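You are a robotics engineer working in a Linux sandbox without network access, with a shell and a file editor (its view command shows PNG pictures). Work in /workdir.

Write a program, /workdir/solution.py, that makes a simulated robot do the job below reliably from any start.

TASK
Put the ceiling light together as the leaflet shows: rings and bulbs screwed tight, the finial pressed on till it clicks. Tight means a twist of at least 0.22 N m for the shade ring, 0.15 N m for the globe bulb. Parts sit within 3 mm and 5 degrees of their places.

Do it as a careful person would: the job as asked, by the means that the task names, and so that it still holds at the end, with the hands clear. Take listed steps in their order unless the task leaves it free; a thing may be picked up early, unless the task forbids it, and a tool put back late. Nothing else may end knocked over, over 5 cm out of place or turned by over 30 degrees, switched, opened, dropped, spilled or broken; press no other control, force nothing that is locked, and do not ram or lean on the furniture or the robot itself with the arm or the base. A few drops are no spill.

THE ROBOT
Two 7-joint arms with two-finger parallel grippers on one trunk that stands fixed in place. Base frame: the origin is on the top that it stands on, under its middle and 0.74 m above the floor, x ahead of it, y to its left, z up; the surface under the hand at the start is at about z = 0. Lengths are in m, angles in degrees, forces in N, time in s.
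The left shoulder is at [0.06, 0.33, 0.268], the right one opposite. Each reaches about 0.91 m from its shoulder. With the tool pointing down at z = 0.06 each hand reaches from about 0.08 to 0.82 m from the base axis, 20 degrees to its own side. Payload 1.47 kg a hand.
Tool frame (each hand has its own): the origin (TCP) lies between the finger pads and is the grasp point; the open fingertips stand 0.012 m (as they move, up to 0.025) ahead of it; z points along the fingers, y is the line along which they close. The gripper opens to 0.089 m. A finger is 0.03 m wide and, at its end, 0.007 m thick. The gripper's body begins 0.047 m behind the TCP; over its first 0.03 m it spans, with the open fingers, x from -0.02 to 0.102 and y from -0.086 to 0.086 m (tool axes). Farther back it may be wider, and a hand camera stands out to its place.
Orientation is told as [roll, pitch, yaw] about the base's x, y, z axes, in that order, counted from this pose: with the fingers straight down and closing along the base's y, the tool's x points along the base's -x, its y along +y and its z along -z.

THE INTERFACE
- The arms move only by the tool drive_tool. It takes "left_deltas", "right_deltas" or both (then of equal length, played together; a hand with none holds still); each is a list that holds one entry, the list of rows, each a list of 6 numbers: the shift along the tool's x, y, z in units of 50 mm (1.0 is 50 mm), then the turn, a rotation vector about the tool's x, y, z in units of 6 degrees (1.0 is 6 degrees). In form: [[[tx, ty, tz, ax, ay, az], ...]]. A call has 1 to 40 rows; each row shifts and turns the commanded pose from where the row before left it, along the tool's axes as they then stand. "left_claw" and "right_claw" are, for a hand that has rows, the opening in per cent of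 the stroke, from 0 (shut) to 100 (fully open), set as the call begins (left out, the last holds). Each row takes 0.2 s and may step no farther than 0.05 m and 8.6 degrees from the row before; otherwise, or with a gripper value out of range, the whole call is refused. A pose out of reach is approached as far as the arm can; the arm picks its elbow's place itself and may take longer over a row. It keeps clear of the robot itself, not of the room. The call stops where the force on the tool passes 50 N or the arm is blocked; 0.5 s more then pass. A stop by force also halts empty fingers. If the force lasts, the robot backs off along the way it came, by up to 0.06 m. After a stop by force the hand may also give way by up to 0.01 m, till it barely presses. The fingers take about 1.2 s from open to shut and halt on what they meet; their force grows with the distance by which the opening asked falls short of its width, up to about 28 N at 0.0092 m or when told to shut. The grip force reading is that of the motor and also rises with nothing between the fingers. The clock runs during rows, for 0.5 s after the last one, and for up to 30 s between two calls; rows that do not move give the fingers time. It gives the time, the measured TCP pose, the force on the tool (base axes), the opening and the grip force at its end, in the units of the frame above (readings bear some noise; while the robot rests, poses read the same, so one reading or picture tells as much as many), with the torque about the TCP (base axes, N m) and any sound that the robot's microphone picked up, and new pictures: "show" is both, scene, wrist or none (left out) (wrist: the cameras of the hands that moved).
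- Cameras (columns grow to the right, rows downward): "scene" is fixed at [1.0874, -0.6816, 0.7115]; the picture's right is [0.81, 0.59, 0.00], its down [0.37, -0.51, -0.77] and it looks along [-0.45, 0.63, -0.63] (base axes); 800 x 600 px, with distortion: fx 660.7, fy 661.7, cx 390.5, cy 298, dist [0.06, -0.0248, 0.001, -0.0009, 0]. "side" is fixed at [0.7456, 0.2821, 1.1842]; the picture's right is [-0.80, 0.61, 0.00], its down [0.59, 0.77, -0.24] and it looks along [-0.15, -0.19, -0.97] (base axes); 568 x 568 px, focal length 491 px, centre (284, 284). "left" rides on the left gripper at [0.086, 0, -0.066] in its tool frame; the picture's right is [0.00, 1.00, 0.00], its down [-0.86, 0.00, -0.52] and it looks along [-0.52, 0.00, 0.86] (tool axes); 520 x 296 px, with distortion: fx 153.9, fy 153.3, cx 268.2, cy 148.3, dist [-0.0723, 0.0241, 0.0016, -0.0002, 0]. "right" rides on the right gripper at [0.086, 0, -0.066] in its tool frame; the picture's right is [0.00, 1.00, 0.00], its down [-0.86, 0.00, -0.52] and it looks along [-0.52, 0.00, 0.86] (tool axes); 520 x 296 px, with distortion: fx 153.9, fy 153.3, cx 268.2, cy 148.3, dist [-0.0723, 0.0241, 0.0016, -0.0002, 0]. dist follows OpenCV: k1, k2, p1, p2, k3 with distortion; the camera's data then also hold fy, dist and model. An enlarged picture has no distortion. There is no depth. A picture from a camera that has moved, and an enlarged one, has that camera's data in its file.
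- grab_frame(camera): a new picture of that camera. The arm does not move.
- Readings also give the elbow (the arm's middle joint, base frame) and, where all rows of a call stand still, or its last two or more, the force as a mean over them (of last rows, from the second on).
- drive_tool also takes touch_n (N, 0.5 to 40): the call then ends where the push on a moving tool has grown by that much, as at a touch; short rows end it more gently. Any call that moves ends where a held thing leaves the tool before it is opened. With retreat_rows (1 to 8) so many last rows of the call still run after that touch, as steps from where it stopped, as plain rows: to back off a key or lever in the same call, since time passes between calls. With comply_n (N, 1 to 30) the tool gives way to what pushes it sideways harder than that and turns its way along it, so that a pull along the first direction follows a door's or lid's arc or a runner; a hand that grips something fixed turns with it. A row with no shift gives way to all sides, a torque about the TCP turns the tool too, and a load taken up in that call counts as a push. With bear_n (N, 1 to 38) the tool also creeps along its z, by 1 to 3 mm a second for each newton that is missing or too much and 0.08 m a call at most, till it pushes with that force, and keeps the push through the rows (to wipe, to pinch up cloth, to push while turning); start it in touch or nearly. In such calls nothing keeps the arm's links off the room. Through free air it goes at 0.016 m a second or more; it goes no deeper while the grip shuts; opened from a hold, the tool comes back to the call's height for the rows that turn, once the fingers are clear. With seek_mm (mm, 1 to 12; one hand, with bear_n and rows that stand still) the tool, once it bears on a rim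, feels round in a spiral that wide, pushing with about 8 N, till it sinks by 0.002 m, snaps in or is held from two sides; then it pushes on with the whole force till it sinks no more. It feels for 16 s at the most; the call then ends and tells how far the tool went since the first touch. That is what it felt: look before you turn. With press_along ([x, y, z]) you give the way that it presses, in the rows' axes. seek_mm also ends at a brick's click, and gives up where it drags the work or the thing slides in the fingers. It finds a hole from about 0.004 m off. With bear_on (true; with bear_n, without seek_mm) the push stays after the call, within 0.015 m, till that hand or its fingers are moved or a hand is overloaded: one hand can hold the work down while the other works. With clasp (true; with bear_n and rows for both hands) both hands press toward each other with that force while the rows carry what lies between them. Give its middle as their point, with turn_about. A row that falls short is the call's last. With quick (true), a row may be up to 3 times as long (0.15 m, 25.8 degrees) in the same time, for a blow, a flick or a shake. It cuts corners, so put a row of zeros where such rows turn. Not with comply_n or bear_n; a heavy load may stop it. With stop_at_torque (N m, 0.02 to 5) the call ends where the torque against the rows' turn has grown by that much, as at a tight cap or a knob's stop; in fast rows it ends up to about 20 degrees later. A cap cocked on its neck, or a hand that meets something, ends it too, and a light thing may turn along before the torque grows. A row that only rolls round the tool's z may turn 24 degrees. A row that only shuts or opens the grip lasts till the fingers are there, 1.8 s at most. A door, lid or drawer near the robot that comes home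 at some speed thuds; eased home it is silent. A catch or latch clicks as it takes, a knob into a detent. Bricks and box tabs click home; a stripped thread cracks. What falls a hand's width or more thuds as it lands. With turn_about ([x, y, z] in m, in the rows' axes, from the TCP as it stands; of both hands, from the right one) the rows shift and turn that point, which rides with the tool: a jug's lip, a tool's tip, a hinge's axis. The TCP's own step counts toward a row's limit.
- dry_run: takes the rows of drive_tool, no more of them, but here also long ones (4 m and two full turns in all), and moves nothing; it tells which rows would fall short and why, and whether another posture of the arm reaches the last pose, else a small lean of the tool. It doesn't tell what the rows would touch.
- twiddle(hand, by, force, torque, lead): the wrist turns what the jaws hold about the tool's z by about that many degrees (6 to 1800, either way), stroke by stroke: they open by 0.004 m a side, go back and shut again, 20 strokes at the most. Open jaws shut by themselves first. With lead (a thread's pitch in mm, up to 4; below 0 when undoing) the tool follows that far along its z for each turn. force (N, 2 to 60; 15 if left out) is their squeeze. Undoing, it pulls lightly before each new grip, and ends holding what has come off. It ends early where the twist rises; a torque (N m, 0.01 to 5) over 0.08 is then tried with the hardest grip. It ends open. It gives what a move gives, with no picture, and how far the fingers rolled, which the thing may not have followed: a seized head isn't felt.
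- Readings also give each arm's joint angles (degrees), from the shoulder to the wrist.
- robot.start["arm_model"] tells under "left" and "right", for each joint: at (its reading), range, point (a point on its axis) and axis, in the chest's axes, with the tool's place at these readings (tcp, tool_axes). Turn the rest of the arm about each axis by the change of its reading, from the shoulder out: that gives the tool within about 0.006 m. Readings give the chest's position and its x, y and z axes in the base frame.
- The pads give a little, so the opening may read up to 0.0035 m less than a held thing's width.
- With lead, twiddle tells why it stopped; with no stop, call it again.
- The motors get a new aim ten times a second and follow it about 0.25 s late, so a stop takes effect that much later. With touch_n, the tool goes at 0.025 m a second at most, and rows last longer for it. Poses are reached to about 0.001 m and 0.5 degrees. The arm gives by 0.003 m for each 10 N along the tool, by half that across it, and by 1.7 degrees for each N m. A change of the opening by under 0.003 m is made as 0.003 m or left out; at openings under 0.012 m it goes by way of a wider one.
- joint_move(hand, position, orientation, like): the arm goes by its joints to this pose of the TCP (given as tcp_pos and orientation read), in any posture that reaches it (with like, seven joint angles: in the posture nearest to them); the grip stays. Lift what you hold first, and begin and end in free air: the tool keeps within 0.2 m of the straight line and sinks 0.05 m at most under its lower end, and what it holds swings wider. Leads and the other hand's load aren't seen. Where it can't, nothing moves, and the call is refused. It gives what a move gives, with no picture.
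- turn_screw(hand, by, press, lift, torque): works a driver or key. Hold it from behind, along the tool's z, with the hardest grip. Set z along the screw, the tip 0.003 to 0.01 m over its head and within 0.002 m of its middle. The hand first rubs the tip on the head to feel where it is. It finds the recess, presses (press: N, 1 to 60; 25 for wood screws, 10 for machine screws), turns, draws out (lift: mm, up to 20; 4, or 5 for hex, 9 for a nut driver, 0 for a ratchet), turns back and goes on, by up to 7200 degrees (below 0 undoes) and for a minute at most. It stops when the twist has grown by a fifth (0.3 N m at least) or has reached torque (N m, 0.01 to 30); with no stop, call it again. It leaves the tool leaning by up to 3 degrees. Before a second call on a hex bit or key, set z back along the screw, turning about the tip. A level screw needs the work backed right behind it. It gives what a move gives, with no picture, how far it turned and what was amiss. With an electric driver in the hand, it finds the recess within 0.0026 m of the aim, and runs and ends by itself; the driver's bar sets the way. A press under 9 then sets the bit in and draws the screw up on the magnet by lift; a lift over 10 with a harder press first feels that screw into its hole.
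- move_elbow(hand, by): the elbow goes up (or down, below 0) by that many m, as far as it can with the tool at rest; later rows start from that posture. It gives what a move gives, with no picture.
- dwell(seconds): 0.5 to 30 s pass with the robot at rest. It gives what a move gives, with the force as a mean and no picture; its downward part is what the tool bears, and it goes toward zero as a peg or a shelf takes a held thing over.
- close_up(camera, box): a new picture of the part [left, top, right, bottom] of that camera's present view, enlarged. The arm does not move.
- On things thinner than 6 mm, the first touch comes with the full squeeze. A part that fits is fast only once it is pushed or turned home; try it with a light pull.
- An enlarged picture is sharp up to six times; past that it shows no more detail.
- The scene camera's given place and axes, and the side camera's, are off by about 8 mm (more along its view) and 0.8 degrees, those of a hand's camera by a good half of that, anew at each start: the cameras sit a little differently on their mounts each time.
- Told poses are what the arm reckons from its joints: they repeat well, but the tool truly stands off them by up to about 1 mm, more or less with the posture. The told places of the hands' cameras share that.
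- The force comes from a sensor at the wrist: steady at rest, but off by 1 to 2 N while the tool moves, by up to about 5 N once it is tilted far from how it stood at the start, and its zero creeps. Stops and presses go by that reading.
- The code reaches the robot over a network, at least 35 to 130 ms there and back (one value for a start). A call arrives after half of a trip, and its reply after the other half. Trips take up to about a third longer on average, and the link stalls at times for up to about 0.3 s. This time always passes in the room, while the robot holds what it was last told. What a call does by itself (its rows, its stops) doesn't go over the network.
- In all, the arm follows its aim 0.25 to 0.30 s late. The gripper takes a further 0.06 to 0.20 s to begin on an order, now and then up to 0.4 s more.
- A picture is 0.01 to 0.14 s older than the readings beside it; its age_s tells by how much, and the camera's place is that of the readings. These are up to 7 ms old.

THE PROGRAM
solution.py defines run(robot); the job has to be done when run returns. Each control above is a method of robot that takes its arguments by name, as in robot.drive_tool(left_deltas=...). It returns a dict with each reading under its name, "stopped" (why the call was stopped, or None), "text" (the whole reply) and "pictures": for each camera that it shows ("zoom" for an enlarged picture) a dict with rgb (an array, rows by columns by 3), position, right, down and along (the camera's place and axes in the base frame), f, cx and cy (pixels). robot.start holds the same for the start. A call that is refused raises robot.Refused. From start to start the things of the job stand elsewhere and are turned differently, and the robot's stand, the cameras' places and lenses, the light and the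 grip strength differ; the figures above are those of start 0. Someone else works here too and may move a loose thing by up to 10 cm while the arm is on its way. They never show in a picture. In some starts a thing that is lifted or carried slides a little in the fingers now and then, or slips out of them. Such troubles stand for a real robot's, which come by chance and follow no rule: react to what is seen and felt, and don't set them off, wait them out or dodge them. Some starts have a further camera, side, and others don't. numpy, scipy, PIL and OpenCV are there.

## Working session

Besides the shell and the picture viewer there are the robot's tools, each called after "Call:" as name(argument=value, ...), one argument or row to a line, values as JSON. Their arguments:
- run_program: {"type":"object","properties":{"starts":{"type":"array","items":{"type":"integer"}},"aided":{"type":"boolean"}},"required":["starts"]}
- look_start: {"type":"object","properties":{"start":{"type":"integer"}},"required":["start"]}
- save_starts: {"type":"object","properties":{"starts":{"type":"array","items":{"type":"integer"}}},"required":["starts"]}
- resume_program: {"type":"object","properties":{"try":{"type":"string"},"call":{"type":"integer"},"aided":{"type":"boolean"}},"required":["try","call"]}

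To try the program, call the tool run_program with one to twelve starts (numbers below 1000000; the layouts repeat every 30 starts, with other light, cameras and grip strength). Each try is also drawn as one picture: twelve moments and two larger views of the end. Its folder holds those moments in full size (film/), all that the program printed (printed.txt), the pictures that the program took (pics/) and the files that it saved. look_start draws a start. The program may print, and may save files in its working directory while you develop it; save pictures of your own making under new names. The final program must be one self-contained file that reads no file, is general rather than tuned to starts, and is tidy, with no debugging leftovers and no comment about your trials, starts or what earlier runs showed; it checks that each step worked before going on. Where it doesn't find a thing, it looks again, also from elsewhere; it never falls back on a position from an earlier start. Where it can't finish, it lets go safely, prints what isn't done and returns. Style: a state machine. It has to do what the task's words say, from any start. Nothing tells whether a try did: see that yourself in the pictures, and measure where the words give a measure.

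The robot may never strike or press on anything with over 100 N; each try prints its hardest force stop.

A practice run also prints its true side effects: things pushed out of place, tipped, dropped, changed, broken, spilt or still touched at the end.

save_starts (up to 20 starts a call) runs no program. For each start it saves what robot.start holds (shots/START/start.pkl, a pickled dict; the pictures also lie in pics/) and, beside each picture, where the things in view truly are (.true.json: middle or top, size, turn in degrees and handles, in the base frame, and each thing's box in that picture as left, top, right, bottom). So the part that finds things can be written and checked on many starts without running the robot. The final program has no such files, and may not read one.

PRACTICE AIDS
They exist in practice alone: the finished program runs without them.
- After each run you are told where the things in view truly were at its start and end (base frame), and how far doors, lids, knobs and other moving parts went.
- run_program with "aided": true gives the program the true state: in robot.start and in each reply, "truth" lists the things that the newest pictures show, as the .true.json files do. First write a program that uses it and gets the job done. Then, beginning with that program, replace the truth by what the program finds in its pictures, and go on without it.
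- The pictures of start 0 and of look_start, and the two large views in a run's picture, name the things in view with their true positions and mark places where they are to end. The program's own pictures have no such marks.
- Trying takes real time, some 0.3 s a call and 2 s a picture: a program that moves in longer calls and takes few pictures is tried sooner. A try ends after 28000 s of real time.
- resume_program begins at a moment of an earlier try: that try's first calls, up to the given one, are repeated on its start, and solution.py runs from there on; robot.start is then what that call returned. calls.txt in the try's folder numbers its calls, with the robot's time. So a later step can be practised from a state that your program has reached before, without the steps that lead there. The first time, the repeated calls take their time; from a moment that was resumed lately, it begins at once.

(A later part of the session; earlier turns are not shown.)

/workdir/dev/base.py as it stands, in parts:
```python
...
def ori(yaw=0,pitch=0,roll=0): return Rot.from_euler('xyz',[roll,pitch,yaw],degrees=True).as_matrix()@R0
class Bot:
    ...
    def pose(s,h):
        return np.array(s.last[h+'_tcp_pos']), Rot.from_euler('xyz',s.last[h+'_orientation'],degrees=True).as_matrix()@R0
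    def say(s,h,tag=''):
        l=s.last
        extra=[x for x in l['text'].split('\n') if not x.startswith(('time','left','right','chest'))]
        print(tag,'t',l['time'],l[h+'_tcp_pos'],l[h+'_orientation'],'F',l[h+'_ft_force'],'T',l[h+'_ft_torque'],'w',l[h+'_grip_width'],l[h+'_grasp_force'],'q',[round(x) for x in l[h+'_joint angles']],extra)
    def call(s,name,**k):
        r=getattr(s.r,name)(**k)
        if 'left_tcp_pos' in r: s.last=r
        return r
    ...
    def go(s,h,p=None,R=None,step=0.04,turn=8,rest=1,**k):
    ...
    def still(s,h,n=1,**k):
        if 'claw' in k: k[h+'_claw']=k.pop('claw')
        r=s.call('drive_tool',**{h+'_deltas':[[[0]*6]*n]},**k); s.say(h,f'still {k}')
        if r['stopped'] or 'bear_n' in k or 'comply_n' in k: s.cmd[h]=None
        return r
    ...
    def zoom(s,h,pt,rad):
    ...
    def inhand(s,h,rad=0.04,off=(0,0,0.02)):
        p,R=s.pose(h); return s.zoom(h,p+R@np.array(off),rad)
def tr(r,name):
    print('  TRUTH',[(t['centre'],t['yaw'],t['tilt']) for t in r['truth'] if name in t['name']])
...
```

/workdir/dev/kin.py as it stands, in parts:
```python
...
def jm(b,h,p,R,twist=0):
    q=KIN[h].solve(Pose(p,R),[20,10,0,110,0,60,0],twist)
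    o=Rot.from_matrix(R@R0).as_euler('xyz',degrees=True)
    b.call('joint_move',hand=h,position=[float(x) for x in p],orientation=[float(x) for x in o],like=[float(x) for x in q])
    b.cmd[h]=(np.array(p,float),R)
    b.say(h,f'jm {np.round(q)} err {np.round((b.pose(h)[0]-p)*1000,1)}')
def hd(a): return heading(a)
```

```bash
cd /workdir && cat src/30_vision.py src/40_kinematics.py && cat dev/base.py dev/kin.py dev/mk.sh dev/last.sh && nproc && free -g
```

```text
# ---------------------------------------------------------------- seeing

def tone_of(rgb):
    rgb = np.maximum(rgb, 0) + 6.0
    red, green, blue = rgb[..., 0], rgb[..., 1], rgb[..., 2]
    return np.log(np.stack([(red + green + blue) / 3, red / blue, green / red], -1))


class Camera:
    """A camera's lens, with what has been learnt about its mount and its colour cast."""

    def __init__(self, name, picture):
        self.name = name
        self.height, self.width = picture["rgb"].shape[:2]
        self.matrix = np.array([[picture["f"], 0, picture["cx"]],
                                [0, picture.get("fy", picture["f"]), picture["cy"]], [0, 0, 1]], float)
        self.distortion = np.array(picture.get("dist", np.zeros(5)), float)
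        self.mount_error = Pose()
        self.gain = np.ones(3, np.float32)


class View:
    """One picture without distortion."""

    def __init__(self, camera, picture, blinds=()):
        self.camera, self.blinds = camera, list(blinds)
        self.raw = np.asarray(picture["rgb"], np.uint8)
        self.told = Pose(picture["position"], Rotation.from_matrix(
            np.array([picture["right"], picture["down"], picture["along"]]).T).as_matrix())
        self.f, self.centre = float(picture["f"]), np.array([picture["cx"], picture["cy"]], float) - 0.5
        self.size = np.array(self.raw.shape[1::-1])

    @property
    def pose(self):
        return self.told * self.camera.mount_error

    def project(self, points):
        local = self.pose.inward(points)
        return self.f * local[..., :2] / np.maximum(local[..., 2:], 1e-3) + self.centre

    def rays(self, pixels):
        flat = (np.asarray(pixels, float) - self.centre) / self.f
        return unit(np.concatenate([flat, np.ones_like(flat[..., :1])], -1)) @ self.pose.R.T

    def on_level(self, pixels, z):
        eye, rays = self.pose.p, self.rays(pixels)
        return eye + rays * (z - eye[2]) / np.minimum(rays[..., 2:], -1e-3)

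    def holds(self, pixels, margin=0):
        return ((pixels >= margin) & (pixels <= self.size - 1 - margin)).all(-1)

    def scale_at(self, point):
        """Pixels per metre."""
        return self.f / max(self.pose.inward(point)[2], 0.02)

    def colours(self, pixels):
        grid = np.asarray(pixels, np.float32).reshape(len(pixels), -1, 2)
        found = cv2.remap(self.raw, grid, None, cv2.INTER_LINEAR, borderMode=cv2.BORDER_REPLICATE)
        return found.reshape(pixels.shape[:-1] + (3,)) * self.camera.gain

    def expected(self, pixels, things):
        """The material that each pixel should show, and the index of the thing that it belongs to."""
        eye, rays = self.pose.p, self.rays(pixels)
        nearest = np.full(len(rays), np.inf)
        material, owner = np.full(len(rays), GROUND), np.full(len(rays), -1)
        for index, thing in enumerate(list(things) + self.blinds):
            distance, kind = thing.cast(eye, rays)
            front = distance < nearest
            nearest[front], material[front], owner[front] = distance[front], kind[front], index
        return material, owner


class Edges:
    """The colour edges of one body in one view, sought within reach (m) of where they should be."""

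    def __init__(self, view, body, others, reach, blur):
        self.view = view
        scale = view.scale_at(body.middle)
        step = max(2.5 / scale, body.shape.reach / 40)
        along, around, tangent = body.shape.contour(body.pose.inward(view.pose.p), step)
        local = body.shape.surface(along, around)
        pixels = view.project(body.pose.outward(local))
        run = unit(view.project(body.pose.outward(local + 1e-4 * tangent)) - pixels)
        normal = run[:, ::-1] * [1, -1]
        sides = np.array([-1.0, 1.0, -3.0, 3.0])[:, None, None]
        material, owner = (found.reshape(4, -1) for found in view.expected(
            (pixels + sides * normal).reshape(-1, 2), [body] + list(others)))
        contrast = (TONES[material[1]] - TONES[material[0]]) / TONE_SPREAD
        keep = (view.holds(pixels, 3) & (owner[:2] == 0).any(0) & (material != GRIPPER).all(0)
                & (np.linalg.norm(contrast, axis=1) > 1))
        self.along, self.around, self.normal = along[keep], around[keep], normal[keep]
        self.found, self.strength = pixels[keep], np.zeros(keep.sum())
        if keep.any():
            self._search(run[keep], contrast[keep], int(np.clip(reach * scale, 3, 70)), blur)

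    def _search(self, run, contrast, reach, blur):
        offsets = np.arange(-reach - 5, reach + 6)
        grid = (self.found[:, None, None] + offsets[:, None, None] * self.normal[:, None, None]
                + np.array([-1.5, -0.5, 0.5, 1.5])[:, None] * run[:, None, None])
        colour = self.view.colours(grid).mean(2)
        share = np.einsum("nkc,nc->nk", tone_of(colour) / TONE_SPREAD, contrast / (contrast ** 2).sum(1)[:, None])
        rise = gaussian_filter1d(share, blur, axis=1, order=1, mode="nearest") * blur * 3.2
        peaks = (rise >= np.roll(rise, 1, 1)) & (rise > np.roll(rise, -1, 1)) & (abs(offsets) <= reach)
        merit = peaks * np.minimum(rise, 0.9) * (1 - 0.45 * abs(offsets) / reach)
        best, rows = np.clip(merit.argmax(1), 5, len(offsets) - 6), np.arange(len(colour))
        self.strength = (peaks * rise)[rows, best]
        window = colour[rows[:, None], best[:, None] + np.arange(-5, 6)]
        jump = window[:, 7:9].mean(1) - window[:, 2:4].mean(1)
        jump -= 0.6 * jump.mean(1, keepdims=True)
        slope = gaussian_filter1d(np.einsum("nkc,nc->nk", window, jump), 0.9, axis=1, order=1, mode="nearest")
        top = 3 + slope[:, 3:8].argmax(1)
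        left, middle, right = (slope[rows, top + k] for k in (-1, 0, 1))
        fine = np.clip(0.5 * (right - left) / np.maximum(2 * middle - left - right, 1e-6), -0.5, 0.5)
        self.found = self.found + (offsets[best] + top - 5 + fine)[:, None] * self.normal

    def misses(self, body):
        """How many pixels each edge of this body lies from the edge that was found."""
        pixels = self.view.project(body.pose.outward(body.shape.surface(self.along, self.around)))
        return ((pixels - self.found) * self.normal).sum(1)


def fit_edges(build, spread, views, others, reaches):
    """Adjust the numbers that build() turns into bodies till their edges match the views.

    spread tells how far each number may be from zero. Gives the numbers, the share of the
    edges that were found in place, and the count of edges."""
    spread = np.asarray(spread, float)
    x, support, count = np.zeros(len(spread)), 0.0, 0
    for reach in reaches:
        bodies = build(x * spread)
        edges = [(k, Edges(view, body, bodies[:k] + bodies[k + 1:] + list(others), reach * MM, 1.3))
                 for view in views for k, body in enumerate(bodies)]
        trust = np.clip(np.concatenate([e.strength for _, e in edges]) * 2.5 - 0.5, 0, 1)
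        wide = np.concatenate([np.full(len(e.along), reach * MM * e.view.scale_at(bodies[k].middle))
                               for k, e in edges])
        count = len(trust)
        if trust.sum() < 8:
            return x * spread, 0.0, count

        def misses(numbers):
            built = build(numbers * spread)
            return np.concatenate([e.misses(built[k]) for k, e in edges])

        start = misses(x)
        jacobian = np.stack([(misses(x + 1e-3 * e) - start) / 1e-3 for e in np.eye(len(x))], 1)
        change = np.zeros(len(x))
        for tolerance in (1.0, 0.5, 0.35, 0.25, 0.18, 0.12, 0.12):
            miss = (start + jacobian @ change) / np.maximum(tolerance * wide, 1.0)
            weighted = jacobian.T * (0.5 * trust / (1 + miss ** 2) ** 2)
            change = -np.linalg.solve(weighted @ jacobian + np.eye(len(x)), weighted @ start + x)
        x = x + change
        support = float(np.mean((abs(misses(x)) < np.maximum(1.3, 0.4 * wide)) & (trust > 0.2)))
    return x * spread, support, count


# ---------------------------------------------------------------- the arms

TOOL_DOWN = np.diag([-1.0, 1.0, -1.0])


def tool_axes(yaw, pitch=0.0, roll=0.0):
    return Rotation.from_euler("xyz", [roll, pitch, yaw], degrees=True).as_matrix() @ TOOL_DOWN


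class Kinematics:
    """Joint angles to poses and back, for one arm."""

    def __init__(self, model, chest):
        self.rest = np.array(model["at"], float)
        self.low, self.high = np.array(model["range"], float).T
        self.points, self.axes = np.array(model["point"]) + chest, unit(model["axis"])
        self.tool = Pose(np.array(model["tcp"]) + chest,
                         Rotation.from_matrix(np.array(model["tool_axes"]).T).as_matrix())

    def forward(self, joints):
        """The tool's pose, and each joint's point and axis."""
        p, R = np.zeros(3), np.eye(3)
        points, axes = np.empty((7, 3)), np.empty((7, 3))
        for k, angle in enumerate(np.radians(joints - self.rest)):
            points[k], axes[k] = p + R @ self.points[k], R @ self.axes[k]
            R = R @ turn(self.axes[k] * angle)
            p = points[k] - R @ self.points[k]
        return Pose(p, R) * self.tool, points, axes

    def solve(self, goal, seed, twist=0.0, margin=6.0):
        """Joint angles near seed that reach goal with the upper arm twisted so far, or None."""
        joints, free = np.array(seed, float), [0, 1, 3, 4, 5, 6]
        joints[2] = twist
        for _ in range(30):
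            tool, points, axes = self.forward(joints)
            error = np.concatenate([goal.p - tool.p, 0.3 * cv2.Rodrigues(goal.R @ tool.R.T)[0][:, 0]])
            if norm(error) < 2e-4:
                joints[6] = (joints[6] + 180) % 360 - 180
                inside = (joints > self.low + margin).all() and (joints < self.high - margin).all()
                return joints if inside else None
            jacobian = np.concatenate([np.cross(axes, tool.p - points), 0.3 * axes], 1)[free].T
            step = np.degrees(np.linalg.solve(jacobian.T @ jacobian + 1e-4 * np.eye(6), jacobian.T @ error))
            joints[free] += step * min(1.0, 35 / abs(step).max())
        return None


import numpy as np, cv2, pickle, time
from scipy.spatial.transform import Rotation as Rot
R0=np.diag([-1.,1.,-1.])
def ori(yaw=0,pitch=0,roll=0): return Rot.from_euler('xyz',[roll,pitch,yaw],degrees=True).as_matrix()@R0
class Bot:
    def __init__(s,robot):
        s.r=robot; s.last=robot.start; s.cmd={}
    def pose(s,h):
        return np.array(s.last[h+'_tcp_pos']), Rot.from_euler('xyz',s.last[h+'_orientation'],degrees=True).as_matrix()@R0
    def say(s,h,tag=''):
        l=s.last
        extra=[x for x in l['text'].split('\n') if not x.startswith(('time','left','right','chest'))]
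        print(tag,'t',l['time'],l[h+'_tcp_pos'],l[h+'_orientation'],'F',l[h+'_ft_force'],'T',l[h+'_ft_torque'],'w',l[h+'_grip_width'],l[h+'_grasp_force'],'q',[round(x) for x in l[h+'_joint angles']],extra)
    def call(s,name,**k):
        r=getattr(s.r,name)(**k)
        if 'left_tcp_pos' in r: s.last=r
        return r
    def rows(s,p0,Ra,p1,Rb,step=0.04,turn=8):
        rv=Rot.from_matrix(Ra.T@Rb).as_rotvec()
        n=max(1,int(np.ceil(max(np.linalg.norm(p1-p0)/step,np.degrees(np.linalg.norm(rv))/turn))))
        out=[];R=Ra
        for i in range(n):
            out.append([*(R.T@(p1-p0)/n/0.05),*(np.degrees(rv)/n/6)]); R=R@Rot.from_rotvec(rv/n).as_matrix()
        return [[float(x) for x in r] for r in out]
    def go(s,h,p=None,R=None,step=0.04,turn=8,rest=1,**k):
        p0,Ra=s.cmd.get(h) or s.pose(h)
        p=p0 if p is None else np.array(p,float); R=Ra if R is None else R
        rows=s.rows(p0,Ra,p,R,step,turn)+[[0]*6]*rest
        if 'claw' in k: k[h+'_claw']=k.pop('claw')
        for i in range(0,len(rows),40):
            r=s.call('drive_tool',**{h+'_deltas':[rows[i:i+40]]},**k)
            if r['stopped']: break
        p1,R1=s.pose(h)
        s.cmd[h]=None if r['stopped'] or 'bear_n' in k or 'comply_n' in k else (p,R)
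        if np.linalg.norm(p1-p)>0.0015: s.cmd[h]=None
        s.say(h,f'go err {np.round((p1-p)*1000,1)} {np.degrees(Rot.from_matrix(R1.T@R).magnitude()):.1f}')
        return r
    def still(s,h,n=1,**k):
        if 'claw' in k: k[h+'_claw']=k.pop('claw')
        r=s.call('drive_tool',**{h+'_deltas':[[[0]*6]*n]},**k); s.say(h,f'still {k}')
        if r['stopped'] or 'bear_n' in k or 'comply_n' in k: s.cmd[h]=None
        return r
    def cam(s,h):
        p,R=s.pose(h)
        a=np.radians(31.17)
        C=R@np.array([[0,1,0],[-np.cos(a),0,-np.sin(a)],[-np.sin(a),0,np.cos(a)]]).T
        return p+R@[0.086,0,-0.066],C
    def zoom(s,h,pt,rad):
        c=s.K[h]
        if h in('left','right'): o,C=s.cam(h)
        else: o,C=np.array(c['position']),np.array([c['right'],c['down'],c['along']]).T
        v=C.T@(np.array(pt)-o)
        pts=v+rad*np.array([[1,0,0],[-1,0,0],[0,1,0],[0,-1,0]])
        uv=cv2.projectPoints(pts,np.zeros(3),np.zeros(3),np.array([[c['f'],0,c['cx']],[0,c.get('fy',c['f']),c['cy']],[0,0,1]]),np.array(c.get('dist',[0.]*5),float))[0][:,0]
        H,W=c['rgb'].shape[:2]
        box=[int(max(0,uv[:,0].min())),int(max(0,uv[:,1].min())),int(min(W,uv[:,0].max())),int(min(H,uv[:,1].max()))]
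        r=s.r.close_up(camera=h,box=box); z=r['pictures']['zoom']
        0 and print('zoom',h,box,z['f'],z['cx'],z['cy'],z['rgb'].shape)
        return r
    @property
    def K(s):
        if not hasattr(s,'_K'):
            s._K=dict(s.r.start.get('pictures',{}))
            for c in ('left','right','scene'):
                if c not in s._K: s._K[c]=s.r.grab_frame(camera=c)['pictures'][c]
        return s._K
    def look(s,h,pt,yaw,dist,rad,ang=15,pitch=0):
        R=ori(yaw,pitch); a=np.radians(ang)
        p=np.array(pt)-R@(np.array([0.086,0,-0.066])+dist*np.array([-np.sin(a),0,np.cos(a)]))
        s.go(h,p,R,rest=2); return s.zoom(h,pt,rad)

    def inhand(s,h,rad=0.04,off=(0,0,0.02)):
        p,R=s.pose(h); return s.zoom(h,p+R@np.array(off),rad)
def tr(r,name):
    print('  TRUTH',[(t['centre'],t['yaw'],t['tilt']) for t in r['truth'] if name in t['name']])
def tip(w): return 0.012+np.sqrt(0.055**2-(0.035465-(0.089-w)/2)**2)-0.042039
C=np.array([0.55,0.03,0])
SOCK=[C+0.094*np.array([np.cos(a),np.sin(a),0]) for a in np.radians([60,180,-60])]
Z=np.array([0,0,1.])
AM={'left': {'at': [61.34, -25.18, -23.53, 124.55, -9.97, 78.96, -138.24], 'range': [[-175.0, 175.0], [-116.0, 118.0], [-175.0, 175.0], [-3.0, 181.0], [-175.0, 175.0], [-95.0, 178.0], [-175.0, 175.0]], 'point': [[0.06, 0.33, 0.0], [0.06, 0.33, 0.0], [0.0002, 0.4394, 0.2652], [0.0395, 0.4112, 0.2857], [0.3101, 0.1875, 0.2949], [0.3101, 0.1875, 0.2949], [0.3667, 0.1369, 0.1978]], 'axis': [[0.0, 0.0, -1.0], [0.8775, 0.4796, 0.0], [0.204, -0.3733, -0.905], [0.6313, 0.7567, -0.1698], [-0.732, 0.6538, 0.1919], [0.6662, 0.7458, 0.0001], [0.0002, -0.0003, 1.0]], 'slides': [False, False, False, False, False, False, False], 'tcp': [0.3667, 0.137, 0.048], 'tool_axes': [[-1.0, 0.0002, 0.0002], [0.0002, 1.0, 0.0003], [-0.0002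, 0.0003, -1.0]]}, 'right': {'at': [75.29, -40.24, -46.5, 131.78, -28.41, 79.79, -137.97], 'range': [[-175.0, 175.0], [-116.0, 118.0], [-175.0, 175.0], [-3.0, 181.0], [-175.0, 175.0], [-95.0, 178.0], [-175.0, 175.0]], 'point': [[0.06, -0.33, 0.0], [0.06, -0.33, 0.0], [0.0119, -0.5131, 0.2237], [0.0558, -0.4961, 0.247], [0.3401, -0.2901, 0.2535], [0.3401, -0.2901, 0.2535], [0.3966, -0.2392, 0.1565]], 'axis': [[0.0, 0.0, 1.0], [-0.9672, 0.2539, 0.0], [-0.164, -0.6248, 0.7633], [-0.5252, 0.7103, 0.4686], [0.732, 0.658, -0.1769], [-0.6685, 0.7437, 0.0003], [0.0001, 0.0004, -1.0]], 'slides': [False, False, False, False, False, False, False], 'tcp': [0.3966, -0.2392, 0.0067], 'tool_axes': [[-1.0, 0.0014, -0.0001], [0.0014, 1.0, 0.0004], [0.0001, 0.0004, -1.0]]}}
KIN={h:Kinematics(AM[h],np.array([0,0,0.268])) for h in AM}
def jm(b,h,p,R,twist=0):
    q=KIN[h].solve(Pose(p,R),[20,10,0,110,0,60,0],twist)
    o=Rot.from_matrix(R@R0).as_euler('xyz',degrees=True)
    b.call('joint_move',hand=h,position=[float(x) for x in p],orientation=[float(x) for x in o],like=[float(x) for x in q])
    b.cmd[h]=(np.array(p,float),R)
    b.say(h,f'jm {np.round(q)} err {np.round((b.pose(h)[0]-p)*1000,1)}')
def hd(a): return heading(a)
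cd /workdir; cat src/10_geometry.py src/40_kinematics.py dev/base.py dev/kin.py dev/$1.py > solution.py
cd /workdir; date; d=$(ls -d runs/* | tail -1); echo $d $(tail -1 $d/calls.txt); cut -c1-${1:-400} $d/printed.txt | grep -v '^    ' | grep -vE '^go err \[ *-?0\.[0-9]? +-?0\.[0-9]? +-?0\.[0-9]? *\].*\[\]$'; python3 dev/mont.py 3 $(ls $d/pics/*.png | grep -v 000_)
2
               total        used        free      shared  buff/cache   available
Mem:               3           0           3           0           0           3
Swap:              0           0           0
```

```bash
cd /workdir && cat dev/e6.py dev/e5.py dev/e4.py && cat dev/vis.py dev/mont.py dev/g2.py dev/g3.py dev/boxes.txt && tail -12 runs/010_start0/printed.txt | cut -c1-500; tail -5 runs/010_start0/calls.txt
```

```text
def run(robot):
    b=Bot(robot)
    C=np.array([0.549,0.029,0]);SO=[C+0.094*hd(a+0.7) for a in (-60,180,60)]
    for h,p,s,y0,y1,sg in [('right',(0.670,-0.354,0),SO[0],-180,-180,1),('right',(0.412,-0.362,0),SO[1],-180,-180,1),('left',(0.436,0.458,0),SO[2],180,180,-1)]:
        R=ori(y0);p=np.array(p)
        g=p+sg*0.0645*R[:,1]
        jm(b,h,g+[0,0,0.2],R)
        r=robot.grab_frame(camera=h);tr(r,'enamel')
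        b.go(h,g+[0,0,0.0425-0.011+0.0245],R,step=0.02,claw=30)
        b.still(h,1,claw=0)
        b.go(h,g+[0,0,0.23],R,rest=3);b.say(h,'lifted')
        tr(b.inhand(h,0.08,(0,-sg*0.065,0.02)),'enamel')
        R=ori(y1);g=s+sg*0.0645*R[:,1]
        jm(b,h,g+[0,0,0.23],R)
        b.go(h,g+[0,0,0.142],R,rest=2,step=0.02)
        tr(b.inhand(h,0.08,(0,-sg*0.065,0.02)),'enamel')
        b.go(h,g+[0,0,0.105],R,step=0.004,touch_n=3,rest=0)
        if b.pose(h)[0][2]>0.115: b.still(h,2,bear_n=4,seek_mm=4)
        b.still(h,1,claw=25)
        b.go(h,g+[0,0,0.23],R)
        if s is SO[1]: jm(b,h,[0.45,-0.35,0.25],R)
    tr(b.zoom('scene',C+[0,0,0.07],0.13),'enamel')
    p=np.array([0.574,0.3227,0]);R=ori(180)
    jm(b,h,p+[0,0,0.2],R)
    b.go(h,p+[0,0,0.019+0.022],R,step=0.02,claw=80)
    b.still(h,1,claw=0)
    b.go(h,p+[0,0,0.2],R)
    R=ori(240);s=SO[2]
    jm(b,h,s+[0,0,0.19],R)
    b.go(h,s+[0,0,0.127],R,rest=2,step=0.02)
    tr(b.inhand(h,0.04),'ring')
    b.go(h,s+[0,0,0.10],R,step=0.003,touch_n=4,rest=0)
    b.still(h,3,bear_n=5)
    tr(b.inhand(h,0.04),'ring')
    b.call('twiddle',hand=h,by=360,force=15,torque=0.25,lead=3);b.say(h,'tw')
    tr(b.inhand(h,0.04),'ring');b.zoom('scene',s+[0,0,0.11],0.1)
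    print(' '*3000)
def run(robot):
    b=Bot(robot);h='right'
    R=ori(-165);p=(0.627,0.01);s=SOCK[0]+[0,-0.0005,0]
    jm(b,h,[*p,0.2],ori(-195)); R=ori(-195)
    R=ori(-110);jm(b,h,[*p,0.2],R)
    b.go(h,[*p,0.075],R,step=0.02,claw=68)
    b.still(h,1,claw=0)
    b.go(h,[*p,0.2],R)
    R=ori(-160);jm(b,h,s+[0,0,0.18],R)
    b.go(h,s+[0,0,0.143],R,rest=2)
    b.still(h,2,bear_n=6,seek_mm=4)
    b.still(h,1,claw=72)
    b.go(h,s+[0,0,0.2],R)
    jm(b,h,[0.45,-0.35,0.25],R)
    h='left'
    loc=np.array([-0.010,0,tip(0.022)-0.008])
    R2=ori(270,-53)
    top=np.array([0.55,0.0292,0.124])
    g2=top+[0,0,0.02+0.004]-R2@loc
    b.go(h,b.pose(h)[0]+[0,0,0.15])
    jm(b,h,g2+[0,0,0.08],R2)
    b.go(h,g2,R2,step=0.02,rest=2)
    tr(b.inhand(h,0.03,(0.005,0,0.025)),'finial')
    dn=[float(x) for x in R2.T@-Z]
    b.still(h,2,bear_n=6,press_along=dn)
    tr(b.inhand(h,0.03,(0.005,0,0.025)),'finial')
    b.still(h,2,bear_n=10,seek_mm=3,press_along=dn)
    tr(b.inhand(h,0.03,(0.005,0,0.025)),'finial')
    for f in (20,37):
        r=b.still(h,5,bear_n=f,press_along=dn)
        tr(b.inhand(h,0.03,(0.005,0,0.025)),'finial')
        if 'click' in r['text']: print({k:v for k,v in r.items() if k not in('truth','text') and not k.startswith(('left','right','chest'))});break
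    b.still(h,1,claw=45)
    b.go(h,b.pose(h)[0]+[0,0,0.1]);
    jm(b,h,[0.5,0.35,0.28],ori(150))
    tr(b.zoom('scene',top,0.07),'finial')
    print(' '*3000)
def run(robot):
    b=Bot(robot);h='left'
    b.go(h,b.pose(h)[0]+[0,0,0.2])
    def J(*a):
        try: jm(b,*a)
        except robot.Refused as e: print('REF',e)
    J(h,*b.pose(h))
    b.go(h,b.pose(h)[0]-[0,0,0.19])
    b.go(h,b.pose(h)[0]+[0,0,0.19])
    J(h,[0.5,0.4,0.3],ori(130))
    b.go(h,[0.5,0.4,0.15]); b.still(h,5)
    J(h,[0.5,0.4,0.25],ori(130),30)
    b.go(h,[0.6,0.4,0.15])
    h='right'
    J(h,[0.5,-0.3,0.3],ori(-100))
    b.go(h,[0.5,-0.3,0.15]); b.still(h,5)
    J(h,[0.627,0.01,0.22],ori(-10))
    b.go(h,[0.627,0.01,0.2],ori(-100))
    b.go(h,[0.627,0.01,0.2],ori(-190))
    b.go(h,[0.627,0.01,0.2],ori(-100))
    b.go(h,[0.4,-0.3,0.2],ori(-100))
    b.go(h,[0.627,0.01,0.2],ori(-100))
    b.call('move_elbow',hand=h,by=0.2);b.say(h,'elbow')
    J(h,[0.627,0.01,0.22],ori(-100))
    J(h,[0.627,-0.01,0.22],ori(-100))
    J(h,[0.627,-0.01,0.22],ori(-200))
    print(' '*3000)
import json,glob,pickle,os,sys,time
sys.path.insert(0,'/workdir/dev')
from mont import mont
def loadpic(f):
    p=json.load(open(f[:-4]+'.json')); p['rgb']=np.ascontiguousarray(cv2.imread(f)[:,:,::-1]); return p
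def overlay(view,bodies,others=(),k=1,found=False):
    im=cv2.resize(np.ascontiguousarray(view.raw[:,:,::-1]),None,fx=k,fy=k,interpolation=cv2.INTER_CUBIC)
    for i,b in enumerate(bodies):
        if not view.holds(view.project(b.middle),-150): continue
        e=Edges(view,b,list(bodies[:i])+list(bodies[i+1:])+list(others),0.001,1.3)
        px=view.project(b.pose.outward(b.shape.surface(e.along,e.around)))
        m=e.misses(b)
        for p,q,s,mm in zip(px,e.found,e.strength,m):
            c=(0,255,0) if s>0.28 and abs(mm)<1.3 else (0,0,255)
            x,y=((q if found else p)+0.5)*k
            if 0<=x<im.shape[1] and 0<=y<im.shape[0]: im[int(y):int(y)+1+(k>1),int(x):int(x)+1+(k>1)]=c
    return im
import sys,cv2,numpy as np,os
def mont(files,out,cols=3,size=None):
    ims=[]
    for f in files:
        im=cv2.imread(f) if isinstance(f,str) else f
        if size is None: size=im.shape[1::-1]
        s=min(size[0]/im.shape[1],size[1]/im.shape[0])
        if s!=1: im=cv2.resize(im,None,fx=s,fy=s,interpolation=cv2.INTER_AREA)
        c=np.zeros((size[1],size[0],3),np.uint8); c[:im.shape[0],:im.shape[1]]=im[:size[1],:size[0]]
        if isinstance(f,str): cv2.putText(c,os.path.basename(f)[:-4],(3,14),0,0.45,(0,255,255),1)
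        ims.append(c)
    while len(ims)%cols: ims.append(ims[0]*0)
    cv2.imwrite(out,np.vstack([np.hstack(ims[i:i+cols]) for i in range(0,len(ims),cols)]))
if __name__=='__main__':
    mont(sys.argv[2:],'/workdir/tmp/m.png',int(sys.argv[1]),eval(os.environ.get('SZ','(520,296)')))
src=open('/workdir/dev/g1.py').read().split('t=time.time()')[0]
src=src.replace("so=Shape('s',[(0,0,BLACK),(g[3],0,BLACK)","so=Shape('s',[(0,g[9],BLACK),(g[3],g[9],BLACK)").replace("(g[0]-5,g[2],COPPER),(0,g[2],COPPER)","(g[0]-g[10],g[9]-.01,COPPER),(0,g[9]-.01,COPPER)").replace("G=np.array([130,11,16,19,78,5,112,92,0.])","G=np.array([130,12,16,19,79,5,112,94,0.,19,5])")
exec(src)
x,s,n=fit_edges(build,[4,4,4,.5,.5,.5]*2+[8,8,12,.8,.8,.8]+[.01,2,2,1,3,1,.01,5,2,2,2],views+sv,[],[25,15,10,6,4,2,1,1,1])
print(x[:18].reshape(3,6),G+x[18:],s,n); lamp=build(x)
def V(c,i): return View(c,loadpic((d if c is not S else 'runs/003_start0/pics/')+f'{i:03d}_zoom.png'))
def fitshape(mk,g0,sp,poses,vs,others=(),fixz=True,reaches=[8,5,3,2,1,1,0.6]):
    g0=np.array(g0,float);n=len(g0)
    def bd(x):
        sh=mk(g0+x[:n]);out=[]
        for i,(c,ax) in enumerate(poses):
            y=x[n+5*i:n+5*i+5];R=aligning(UP,ax)@turn([y[3],y[4],0])
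            out.append(Body(sh,Pose(np.array(c)+y[:3]*MM-R[:,2]*sh.height/2*(ax[2]<.99),R)))
        return out
    spread=list(sp)
    for c,ax in poses: spread+=[3,3,0.05,1e-4,1e-4] if ax[2]>.99 else [2,2,.3,.1,.1]
    x,s,c=fit_edges(bd,spread,vs,lamp+list(others),reaches)
    print(mk.__name__,g0+x[:n],s,c,[(np.round(b.middle*1000,1),round(b.tilt,1)) for b in bd(x)])
    ims.extend([overlay(v,bd(x),lamp+list(others)) for v in vs[:2]])
    return bd(x)
ims=[]
def bulb(g):
    R,H,hn,rc,hc,r0,h0,rg=g
    a0=np.arcsin((hn-(H-R))/R)
    return Shape('b',[(0,0,STEEL),(r0,0,STEEL),(rc,h0,STEEL),(rc,hc-1,STEEL),(rg,hc,WHITE)]+[(R*np.cos(a),H-R+R*np.sin(a),WHITE) for a in np.linspace(a0,np.pi/2,12)])
bu=fitshape(bulb,[22.5,76,38,13,22,6,5,13],[1,1,2,1,2,2,2,1],[([0.565,0.235,0.012],UP),([0.498,0.268,0.031],heading(66-180,12)),([0.431,0.211,0.031],heading(-75-90,12))],[V(S,8),V(L,20),V(L,17),V(L,10)],reaches=[12,10,8,5,3,2,1,1])
def sleeve(g): return pipe('s',*g,BRASS)
fitshape(sleeve,[39,50,34,1],[1,1,1,.3],[([0.677,-0.224,.012],UP),([0.579,-0.155,.012],UP),([0.498,-0.208,.012],UP)],[V(Rr,34),V(S,10)])
def ring(g): return pipe('s',*g,BLACK)
fitshape(ring,[39,53,16,1],[1,1,1,.3],[([0.574,0.323,.012],UP),([0.569,0.421,.012],UP),([0.68,0.325,.012],UP)],[V(L,23),V(S,9),V(L,17)],bu)
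def holder(g): return pipe('s',*g,WOOD)
fitshape(holder,[28,39,18,1],[1,1,1,.3],[([x,0.235,.012],UP) for x in (.465,.565,.665)],[V(L,21),V(S,9),V(S,8),V(L,17),V(L,20),V(L,7)],bu)
def shade(g):
    ro,ri,H,hw,rh,hh=g
    return Shape('s',[(rh,0,GREEN),(28,0,GREEN),(ro,hw,GREEN),(ro,H,GREEN),(ri,H,WHITE),(ri,hw+1,WHITE),(28,hh,WHITE),(rh,hh,WHITE),(rh,0,WHITE)])
fitshape(shade,[67,63,31,19,20,2],[1,1,1,3,1,1],[([0.67,-0.354,.012],UP),([0.412,-0.362,.012],UP),([0.436,0.458,.012],UP)],[V(Rr,32),V(S,8),V(S,11),V(S,9)])
def finial(g):
    r1,h1,r2,h2,r3,h3,r4,H=g
    return Shape('f',[(r,h,BRASS) for r,h in [(0,0),(r1-.4,0),(r1,.4),(r1,h1),(r2,h2),(r3,h3),(r4,H),(0,H)]])
fitshape(finial,[9,12,11,16,11,23,3,33],[1]*8,[([0.67,0.461,.023],heading(-102,-3))],[V(L,25),V(S,9)])
mont(ims,'tmp/m.png',3,(600,400))
for f in ('src/10_geometry.py','src/20_shapes.py','src/30_vision.py','src/40_kinematics.py','dev/vis.py'): exec(open('/workdir/'+f).read())
x=pickle.load(open('tmp/x0.pkl','rb'))
d='runs/004_start0/pics/'
cams={}
for n,o in (('left',0),('right',6),('scene',12),('side',None)):
    cams[n]=Camera(n,loadpic(d+f'000_{n}.png'))
    if o is not None: cams[n].mount_error=Pose(x[o:o+3]*MM,turn(np.radians(x[o+3:o+6])))
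def tip(w): return 0.012+np.sqrt(0.055**2-(0.035465-(0.089-w)/2)**2)-0.042039
def boxes(w):
    t=tip(w)*1000;h=w*500;B=[]
    def box(x0,x1,y0,y1,z0,z1,P=Pose()): B.append(P.outward(np.array(list(itertools.product((x0,x1),(y0,y1),(z0,z1))))*MM))
    exec(open('/workdir/dev/boxes.txt').read(),globals(),locals())
    return B
ims=[]
for c,f,p,o,w in [('scene','010_start0/pics/215',[0.5964,0.1119,0.1047],[0.2,0.3,59.6],0.0655),('scene','005_start0/pics/056',[0.55,0.03,0.206],[0,0,-30],0.017),('side','005_start0/pics/057',[0.55,0.03,0.206],[0,0,-30],0.017),('scene','006_start0/pics/088',[0.6688, 0.4542, 0.0426],[0.2, 40.1, -101.9],0.0215),('left','010_start0/pics/208',[0.5955, 0.1111, 0.127],[0,0,240],0.0529),('left','009_start0/pics/141',[0.5503, 0.0486, 0.1452],[-0.2, -52.9, -90.0],0.0215)]:
    v=View(cams[c],loadpic(f'runs/{f}_zoom.png'));T=Pose(p,tool_axes(o[2],o[1],o[0]))
    im=np.ascontiguousarray((255*(v.raw[:,:,::-1]/255)**0.6).astype(np.uint8))
    for b in boxes(w):
        u=v.project(T.outward(b))
        for i in range(8):
            for k in (1,2,4):
                if not i&k: cv2.line(im,tuple(np.int32(u[i])),tuple(np.int32(u[i|k])),(0,0,255),1)
    ims.append(im)
mont(ims,'tmp/m.png',2,(720,500))
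for s in (1,-1):
    box(-15,15,s*h,s*(h+7),t-22,t)
    box(-15,15,s*h,s*(h+14),t-52,t-22)
    box(-15,15,s*h,s*(h+27),t-66,t-44)
box(-14,14,-14,14,-30,0,Pose([0.086,0,-0.066],spin([0,1,0],-31.2)))
box(-37,37,-50,50,-150,-60)
box(-62,-37,-20,20,-130,-80)
go err [-0.1 -0.3 -0.4] 0.2 t 322.9 [0.5739, 0.3224, 0.0406] [0.0, -0.1, -179.8] F [-0.2, -0.2, -0.7] T [0.02, -0.03, 0.0] w 0.071 0.1 q [1, 24, 0, 118, 0, 37, 1] []
still {'left_claw': 0} t 324.8 [0.5739, 0.3223, 0.0408] [0.0, -0.1, -179.8] F [-0.3, -0.3, -0.3] T [0.04, -0.05, 0.0] w 0.0529 27.5 q [1, 24, 0, 118, 0, 37, 1] []
go err [-0.2  0.1  0.5] 0.2 t 326.4 [0.5738, 0.3228, 0.2005] [0.0, -0.1, -179.8] F [-0.1, -0.3, -0.1] T [0.04, -0.03, 0.0] w 0.0529 27.5 q [1, 10, 0, 110, 0, 61, 1] []
jm [22. 22.  0. 94. -0. 64. 82.] err [-0.   0.2 -0.3] t 328.8 [0.595, 0.1112, 0.1897] [-0.1, 0.0, -120.1] F [-0.4, -0.2, -0.1] T [0.03, -0.07, 0.0] w 0.0529 27.0 q [22, 23, 0, 94, 0, 64, 82] []
go err [ 0.2 -0.2  0.1] 0.1 t 330.6 [0.5952, 0.1108, 0.1271] [-0.1, 0.0, -120.1] F [-0.1, 0.1, -0.4] T [0.0, -0.02, 0.01] w 0.0529 27.8 q [22, 26, 0, 98, 0, 55, 82] []
  TRUTH [([0.595, 0.111, 0.106], 64.0, 0), ([0.569, 0.421, 0.02], 92.0, 0), ([0.68, 0.325, 0.02], 90.0, 0)]
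go err [ 0.5  0.1 19.1] 0.2 t 332.2 [0.5955, 0.1111, 0.1191] [-0.2, 0.1, -120.1] F [-0.6, 0.5, -0.1] T [0.04, 0.0, 0.0] w 0.0529 28.1 q [22, 27, 0, 99, 0, 54, 82] ["stopped in row 5 (left hand): the force on the tool changed by as much as was asked; the commanded pose now lies on the row's line, as far along as the tool got"]
still {'bear_n': 5} t 333.3 [0.5957, 0.1109, 0.1193] [-0.3, 0.1, -120.1] F [-2.9, 1.3, 6.3] T [0.15, 0.2, 0.02] w 0.0529 27.4 q [22, 27, 0, 99, 0, 54, 82] []
  TRUTH [([0.596, 0.111, 0.099], 64.0, 0), ([0.569, 0.421, 0.02], 92.0, 0), ([0.68, 0.325, 0.02], 90.0, 0)]
tw t 353.1 [0.5964, 0.1119, 0.1047] [0.2, 0.3, 59.6] F [-0.4, -0.1, -0.3] T [0.01, -0.06, 0.01] w 0.0655 0.0 q [-3, 32, 30, 99, -18, 54, -86] ['fingers rolled: 360.0', 'strokes: 3']
  TRUTH [([0.597, 0.112, 0.083], 64.0, 0), ([0.569, 0.421, 0.02], 92.0, 0), ([0.68, 0.325, 0.02], 90.0, 0)]
                                                                                                                                                                                                                                                                                                                                                                                                                                                                                                                    
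175 333.3 s drive_tool
176 333.4 s close_up
177 353.1 s twiddle
178 353.2 s close_up
179 353.2 s close_up
```

View /workdir/start0/pics/000_scene.png

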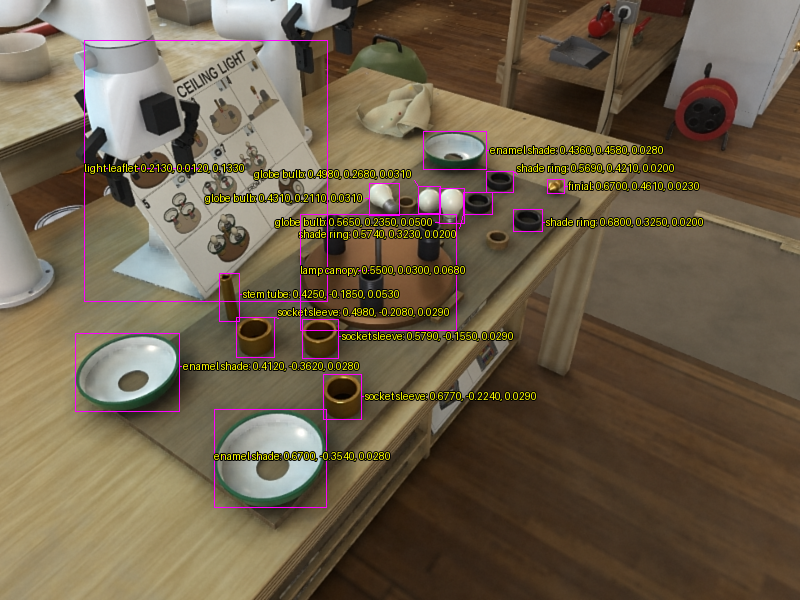

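```bash
cd /workdir && cat > dev/e7.py <<'EOF'
def run(robot):
    b=Bot(robot);h='left'
    C=np.array([0.551,0.030,0]);SO=[C+0.094*hd(a+1) for a in (-60,180,60)]
    r=b.call('twiddle',hand=h,by=1800,force=15,torque=0.28,lead=3);b.say(h,'tw')
    print({k:v for k,v in r.items() if k not in('truth','text') and not k.startswith(('left','right','chest'))})
    tr(b.inhand(h,0.04),'ring');tr(b.zoom('scene',SO[2]+[0,0,0.11],0.1),'canopy')
    # measure the twist by own rolls
    p,R=b.pose(h)
    b.still(h,1,claw=0);b.still(h,3)
    for i in range(6):
        r=b.call('drive_tool',left_deltas=[[[0,0,0,0,0,0.05],[0]*6,[0]*6]]);b.say(h,'roll')
        if abs(r['left_ft_torque'][2])>0.33: break
    tr(b.inhand(h,0.04),'ring')
    b.still(h,1,claw=70)
    b.cmd[h]=None
    b.go(h,p+[0,0,0.12])
    # second ring, own strokes
    p=np.array([0.569,0.421,0]);R=ori(180)
    jm(b,h,p+[0,0,0.2],R)
    b.go(h,p+[0,0,0.019+0.022],R,step=0.02,claw=80)
    b.still(h,1,claw=0)
    b.go(h,p+[0,0,0.22],R)
    R=ori(300);s=SO[1]
    jm(b,h,s+[0,0,0.21],R)
    b.go(h,s+[0,0,0.127],R,rest=2,step=0.02)
    tr(b.inhand(h,0.04),'ring')
    b.go(h,s+[0,0,0.10],R,step=0.003,touch_n=4,rest=0)
    if b.pose(h)[0][2]>0.115: b.still(h,2,bear_n=6,seek_mm=4)
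    tr(b.inhand(h,0.04),'ring')
    for k in range(6):
        r=b.call('drive_tool',left_deltas=[[[0,0,0,0,0,3]]*15],bear_n=4,stop_at_torque=0.12);b.say(h,'stroke')
        tr(b.inhand(h,0.04),'ring')
        if r['stopped']: break
        b.still(h,1,claw=70)
        b.call('drive_tool',left_deltas=[[[0,0,0,0,0,-3.75]]*12]);b.say(h,'back')
        b.still(h,1,claw=0)
    for i in range(20):
        r=b.call('drive_tool',left_deltas=[[[0,0,0,0,0,0.3],[0]*6,[0]*6]]);b.say(h,'roll')
        if abs(r['left_ft_torque'][2])>0.3: break
    tr(b.inhand(h,0.04),'ring')
    b.still(h,1,claw=70);b.cmd[h]=None
    b.go(h,b.pose(h)[0]+[0,0,0.12])
    tr(b.zoom('scene',C+[0,0,0.11],0.14),'canopy')
    print(' '*3000)
EOF
sh dev/mk.sh e7
```

```text
(no output)
```

Call:
resume_program(
  try="010_start0",
  call=179,
  aided=true,
)

```text
start 0: the program ran to its end; ended at 504 s after 57 calls; force stops 0; side effects: none; picture: runs/011_start0/film.png
truly, at the start (base frame, m): socket sleeve middle [0.677, -0.224, 0.029], turned -97.0 degrees; enamel shade middle [0.67, -0.354, 0.028], turned -174.0 degrees; socket sleeve middle [0.579, -0.155, 0.029], turned 167.0 degrees; enamel shade middle [0.412, -0.362, 0.028], turned 81.0 degrees; socket sleeve middle [0.498, -0.208, 0.029], turned 48.0 degrees; enamel shade middle [0.436, 0.458, 0.028], turned -39.0 degrees; stem tube middle [0.425, -0.185, 0.053], turned 90.0 degrees; shade ring middle [0.574, 0.323, 0.02], turned 4.0 degrees; shade ring middle [0.569, 0.421, 0.02], turned 92.0 degrees; shade ring middle [0.68, 0.325, 0.02], turned 90.0 degrees; globe bulb middle [0.431, 0.211, 0.031], turned -75.0 degrees; globe bulb middle [0.565, 0.235, 0.05], turned 90.0 degrees; globe bulb middle [0.498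, 0.268, 0.031], turned 66.0 degrees; finial middle [0.67, 0.461, 0.023], turned -35.0 degrees; light leaflet middle [0.213, 0.012, 0.133], turned 101.0 degrees; lamp canopy middle [0.55, 0.03, 0.068], turned 90.0 degrees
truly, at the end (base frame, m): socket sleeve middle [0.597, 0.11, 0.049], turned -148.0 degrees; enamel shade middle [0.598, -0.052, 0.082], turned -169.0 degrees; socket sleeve middle [0.456, 0.03, 0.049], turned 155.0 degrees; enamel shade middle [0.456, 0.03, 0.081], turned 65.0 degrees; socket sleeve middle [0.598, -0.052, 0.049], turned 46.0 degrees; enamel shade middle [0.596, 0.111, 0.081], turned -46.0 degrees; stem tube middle [0.55, 0.029, 0.073], turned 83.0 degrees; shade ring middle [0.597, 0.111, 0.077], turned -2.0 degrees; shade ring middle [0.456, 0.03, 0.077], turned 89.0 degrees; shade ring middle [0.68, 0.325, 0.02], turned 90.0 degrees; globe bulb middle [0.432, 0.211, 0.031], turned -75.0 degrees; globe bulb middle [0.565, 0.235, 0.05], turned 90.0 degrees; globe bulb middle [0.498, 0.269, 0.031], turned 66.0 degrees; finial middle [0.55, 0.03, 0.131], turned 78.0 degrees; lamp canopy middle [0.55, 0.03, 0.068], turned 90.0 degrees; lamp work board middle [0.555, 0.03, 0.015], turned 90.0 degrees
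```

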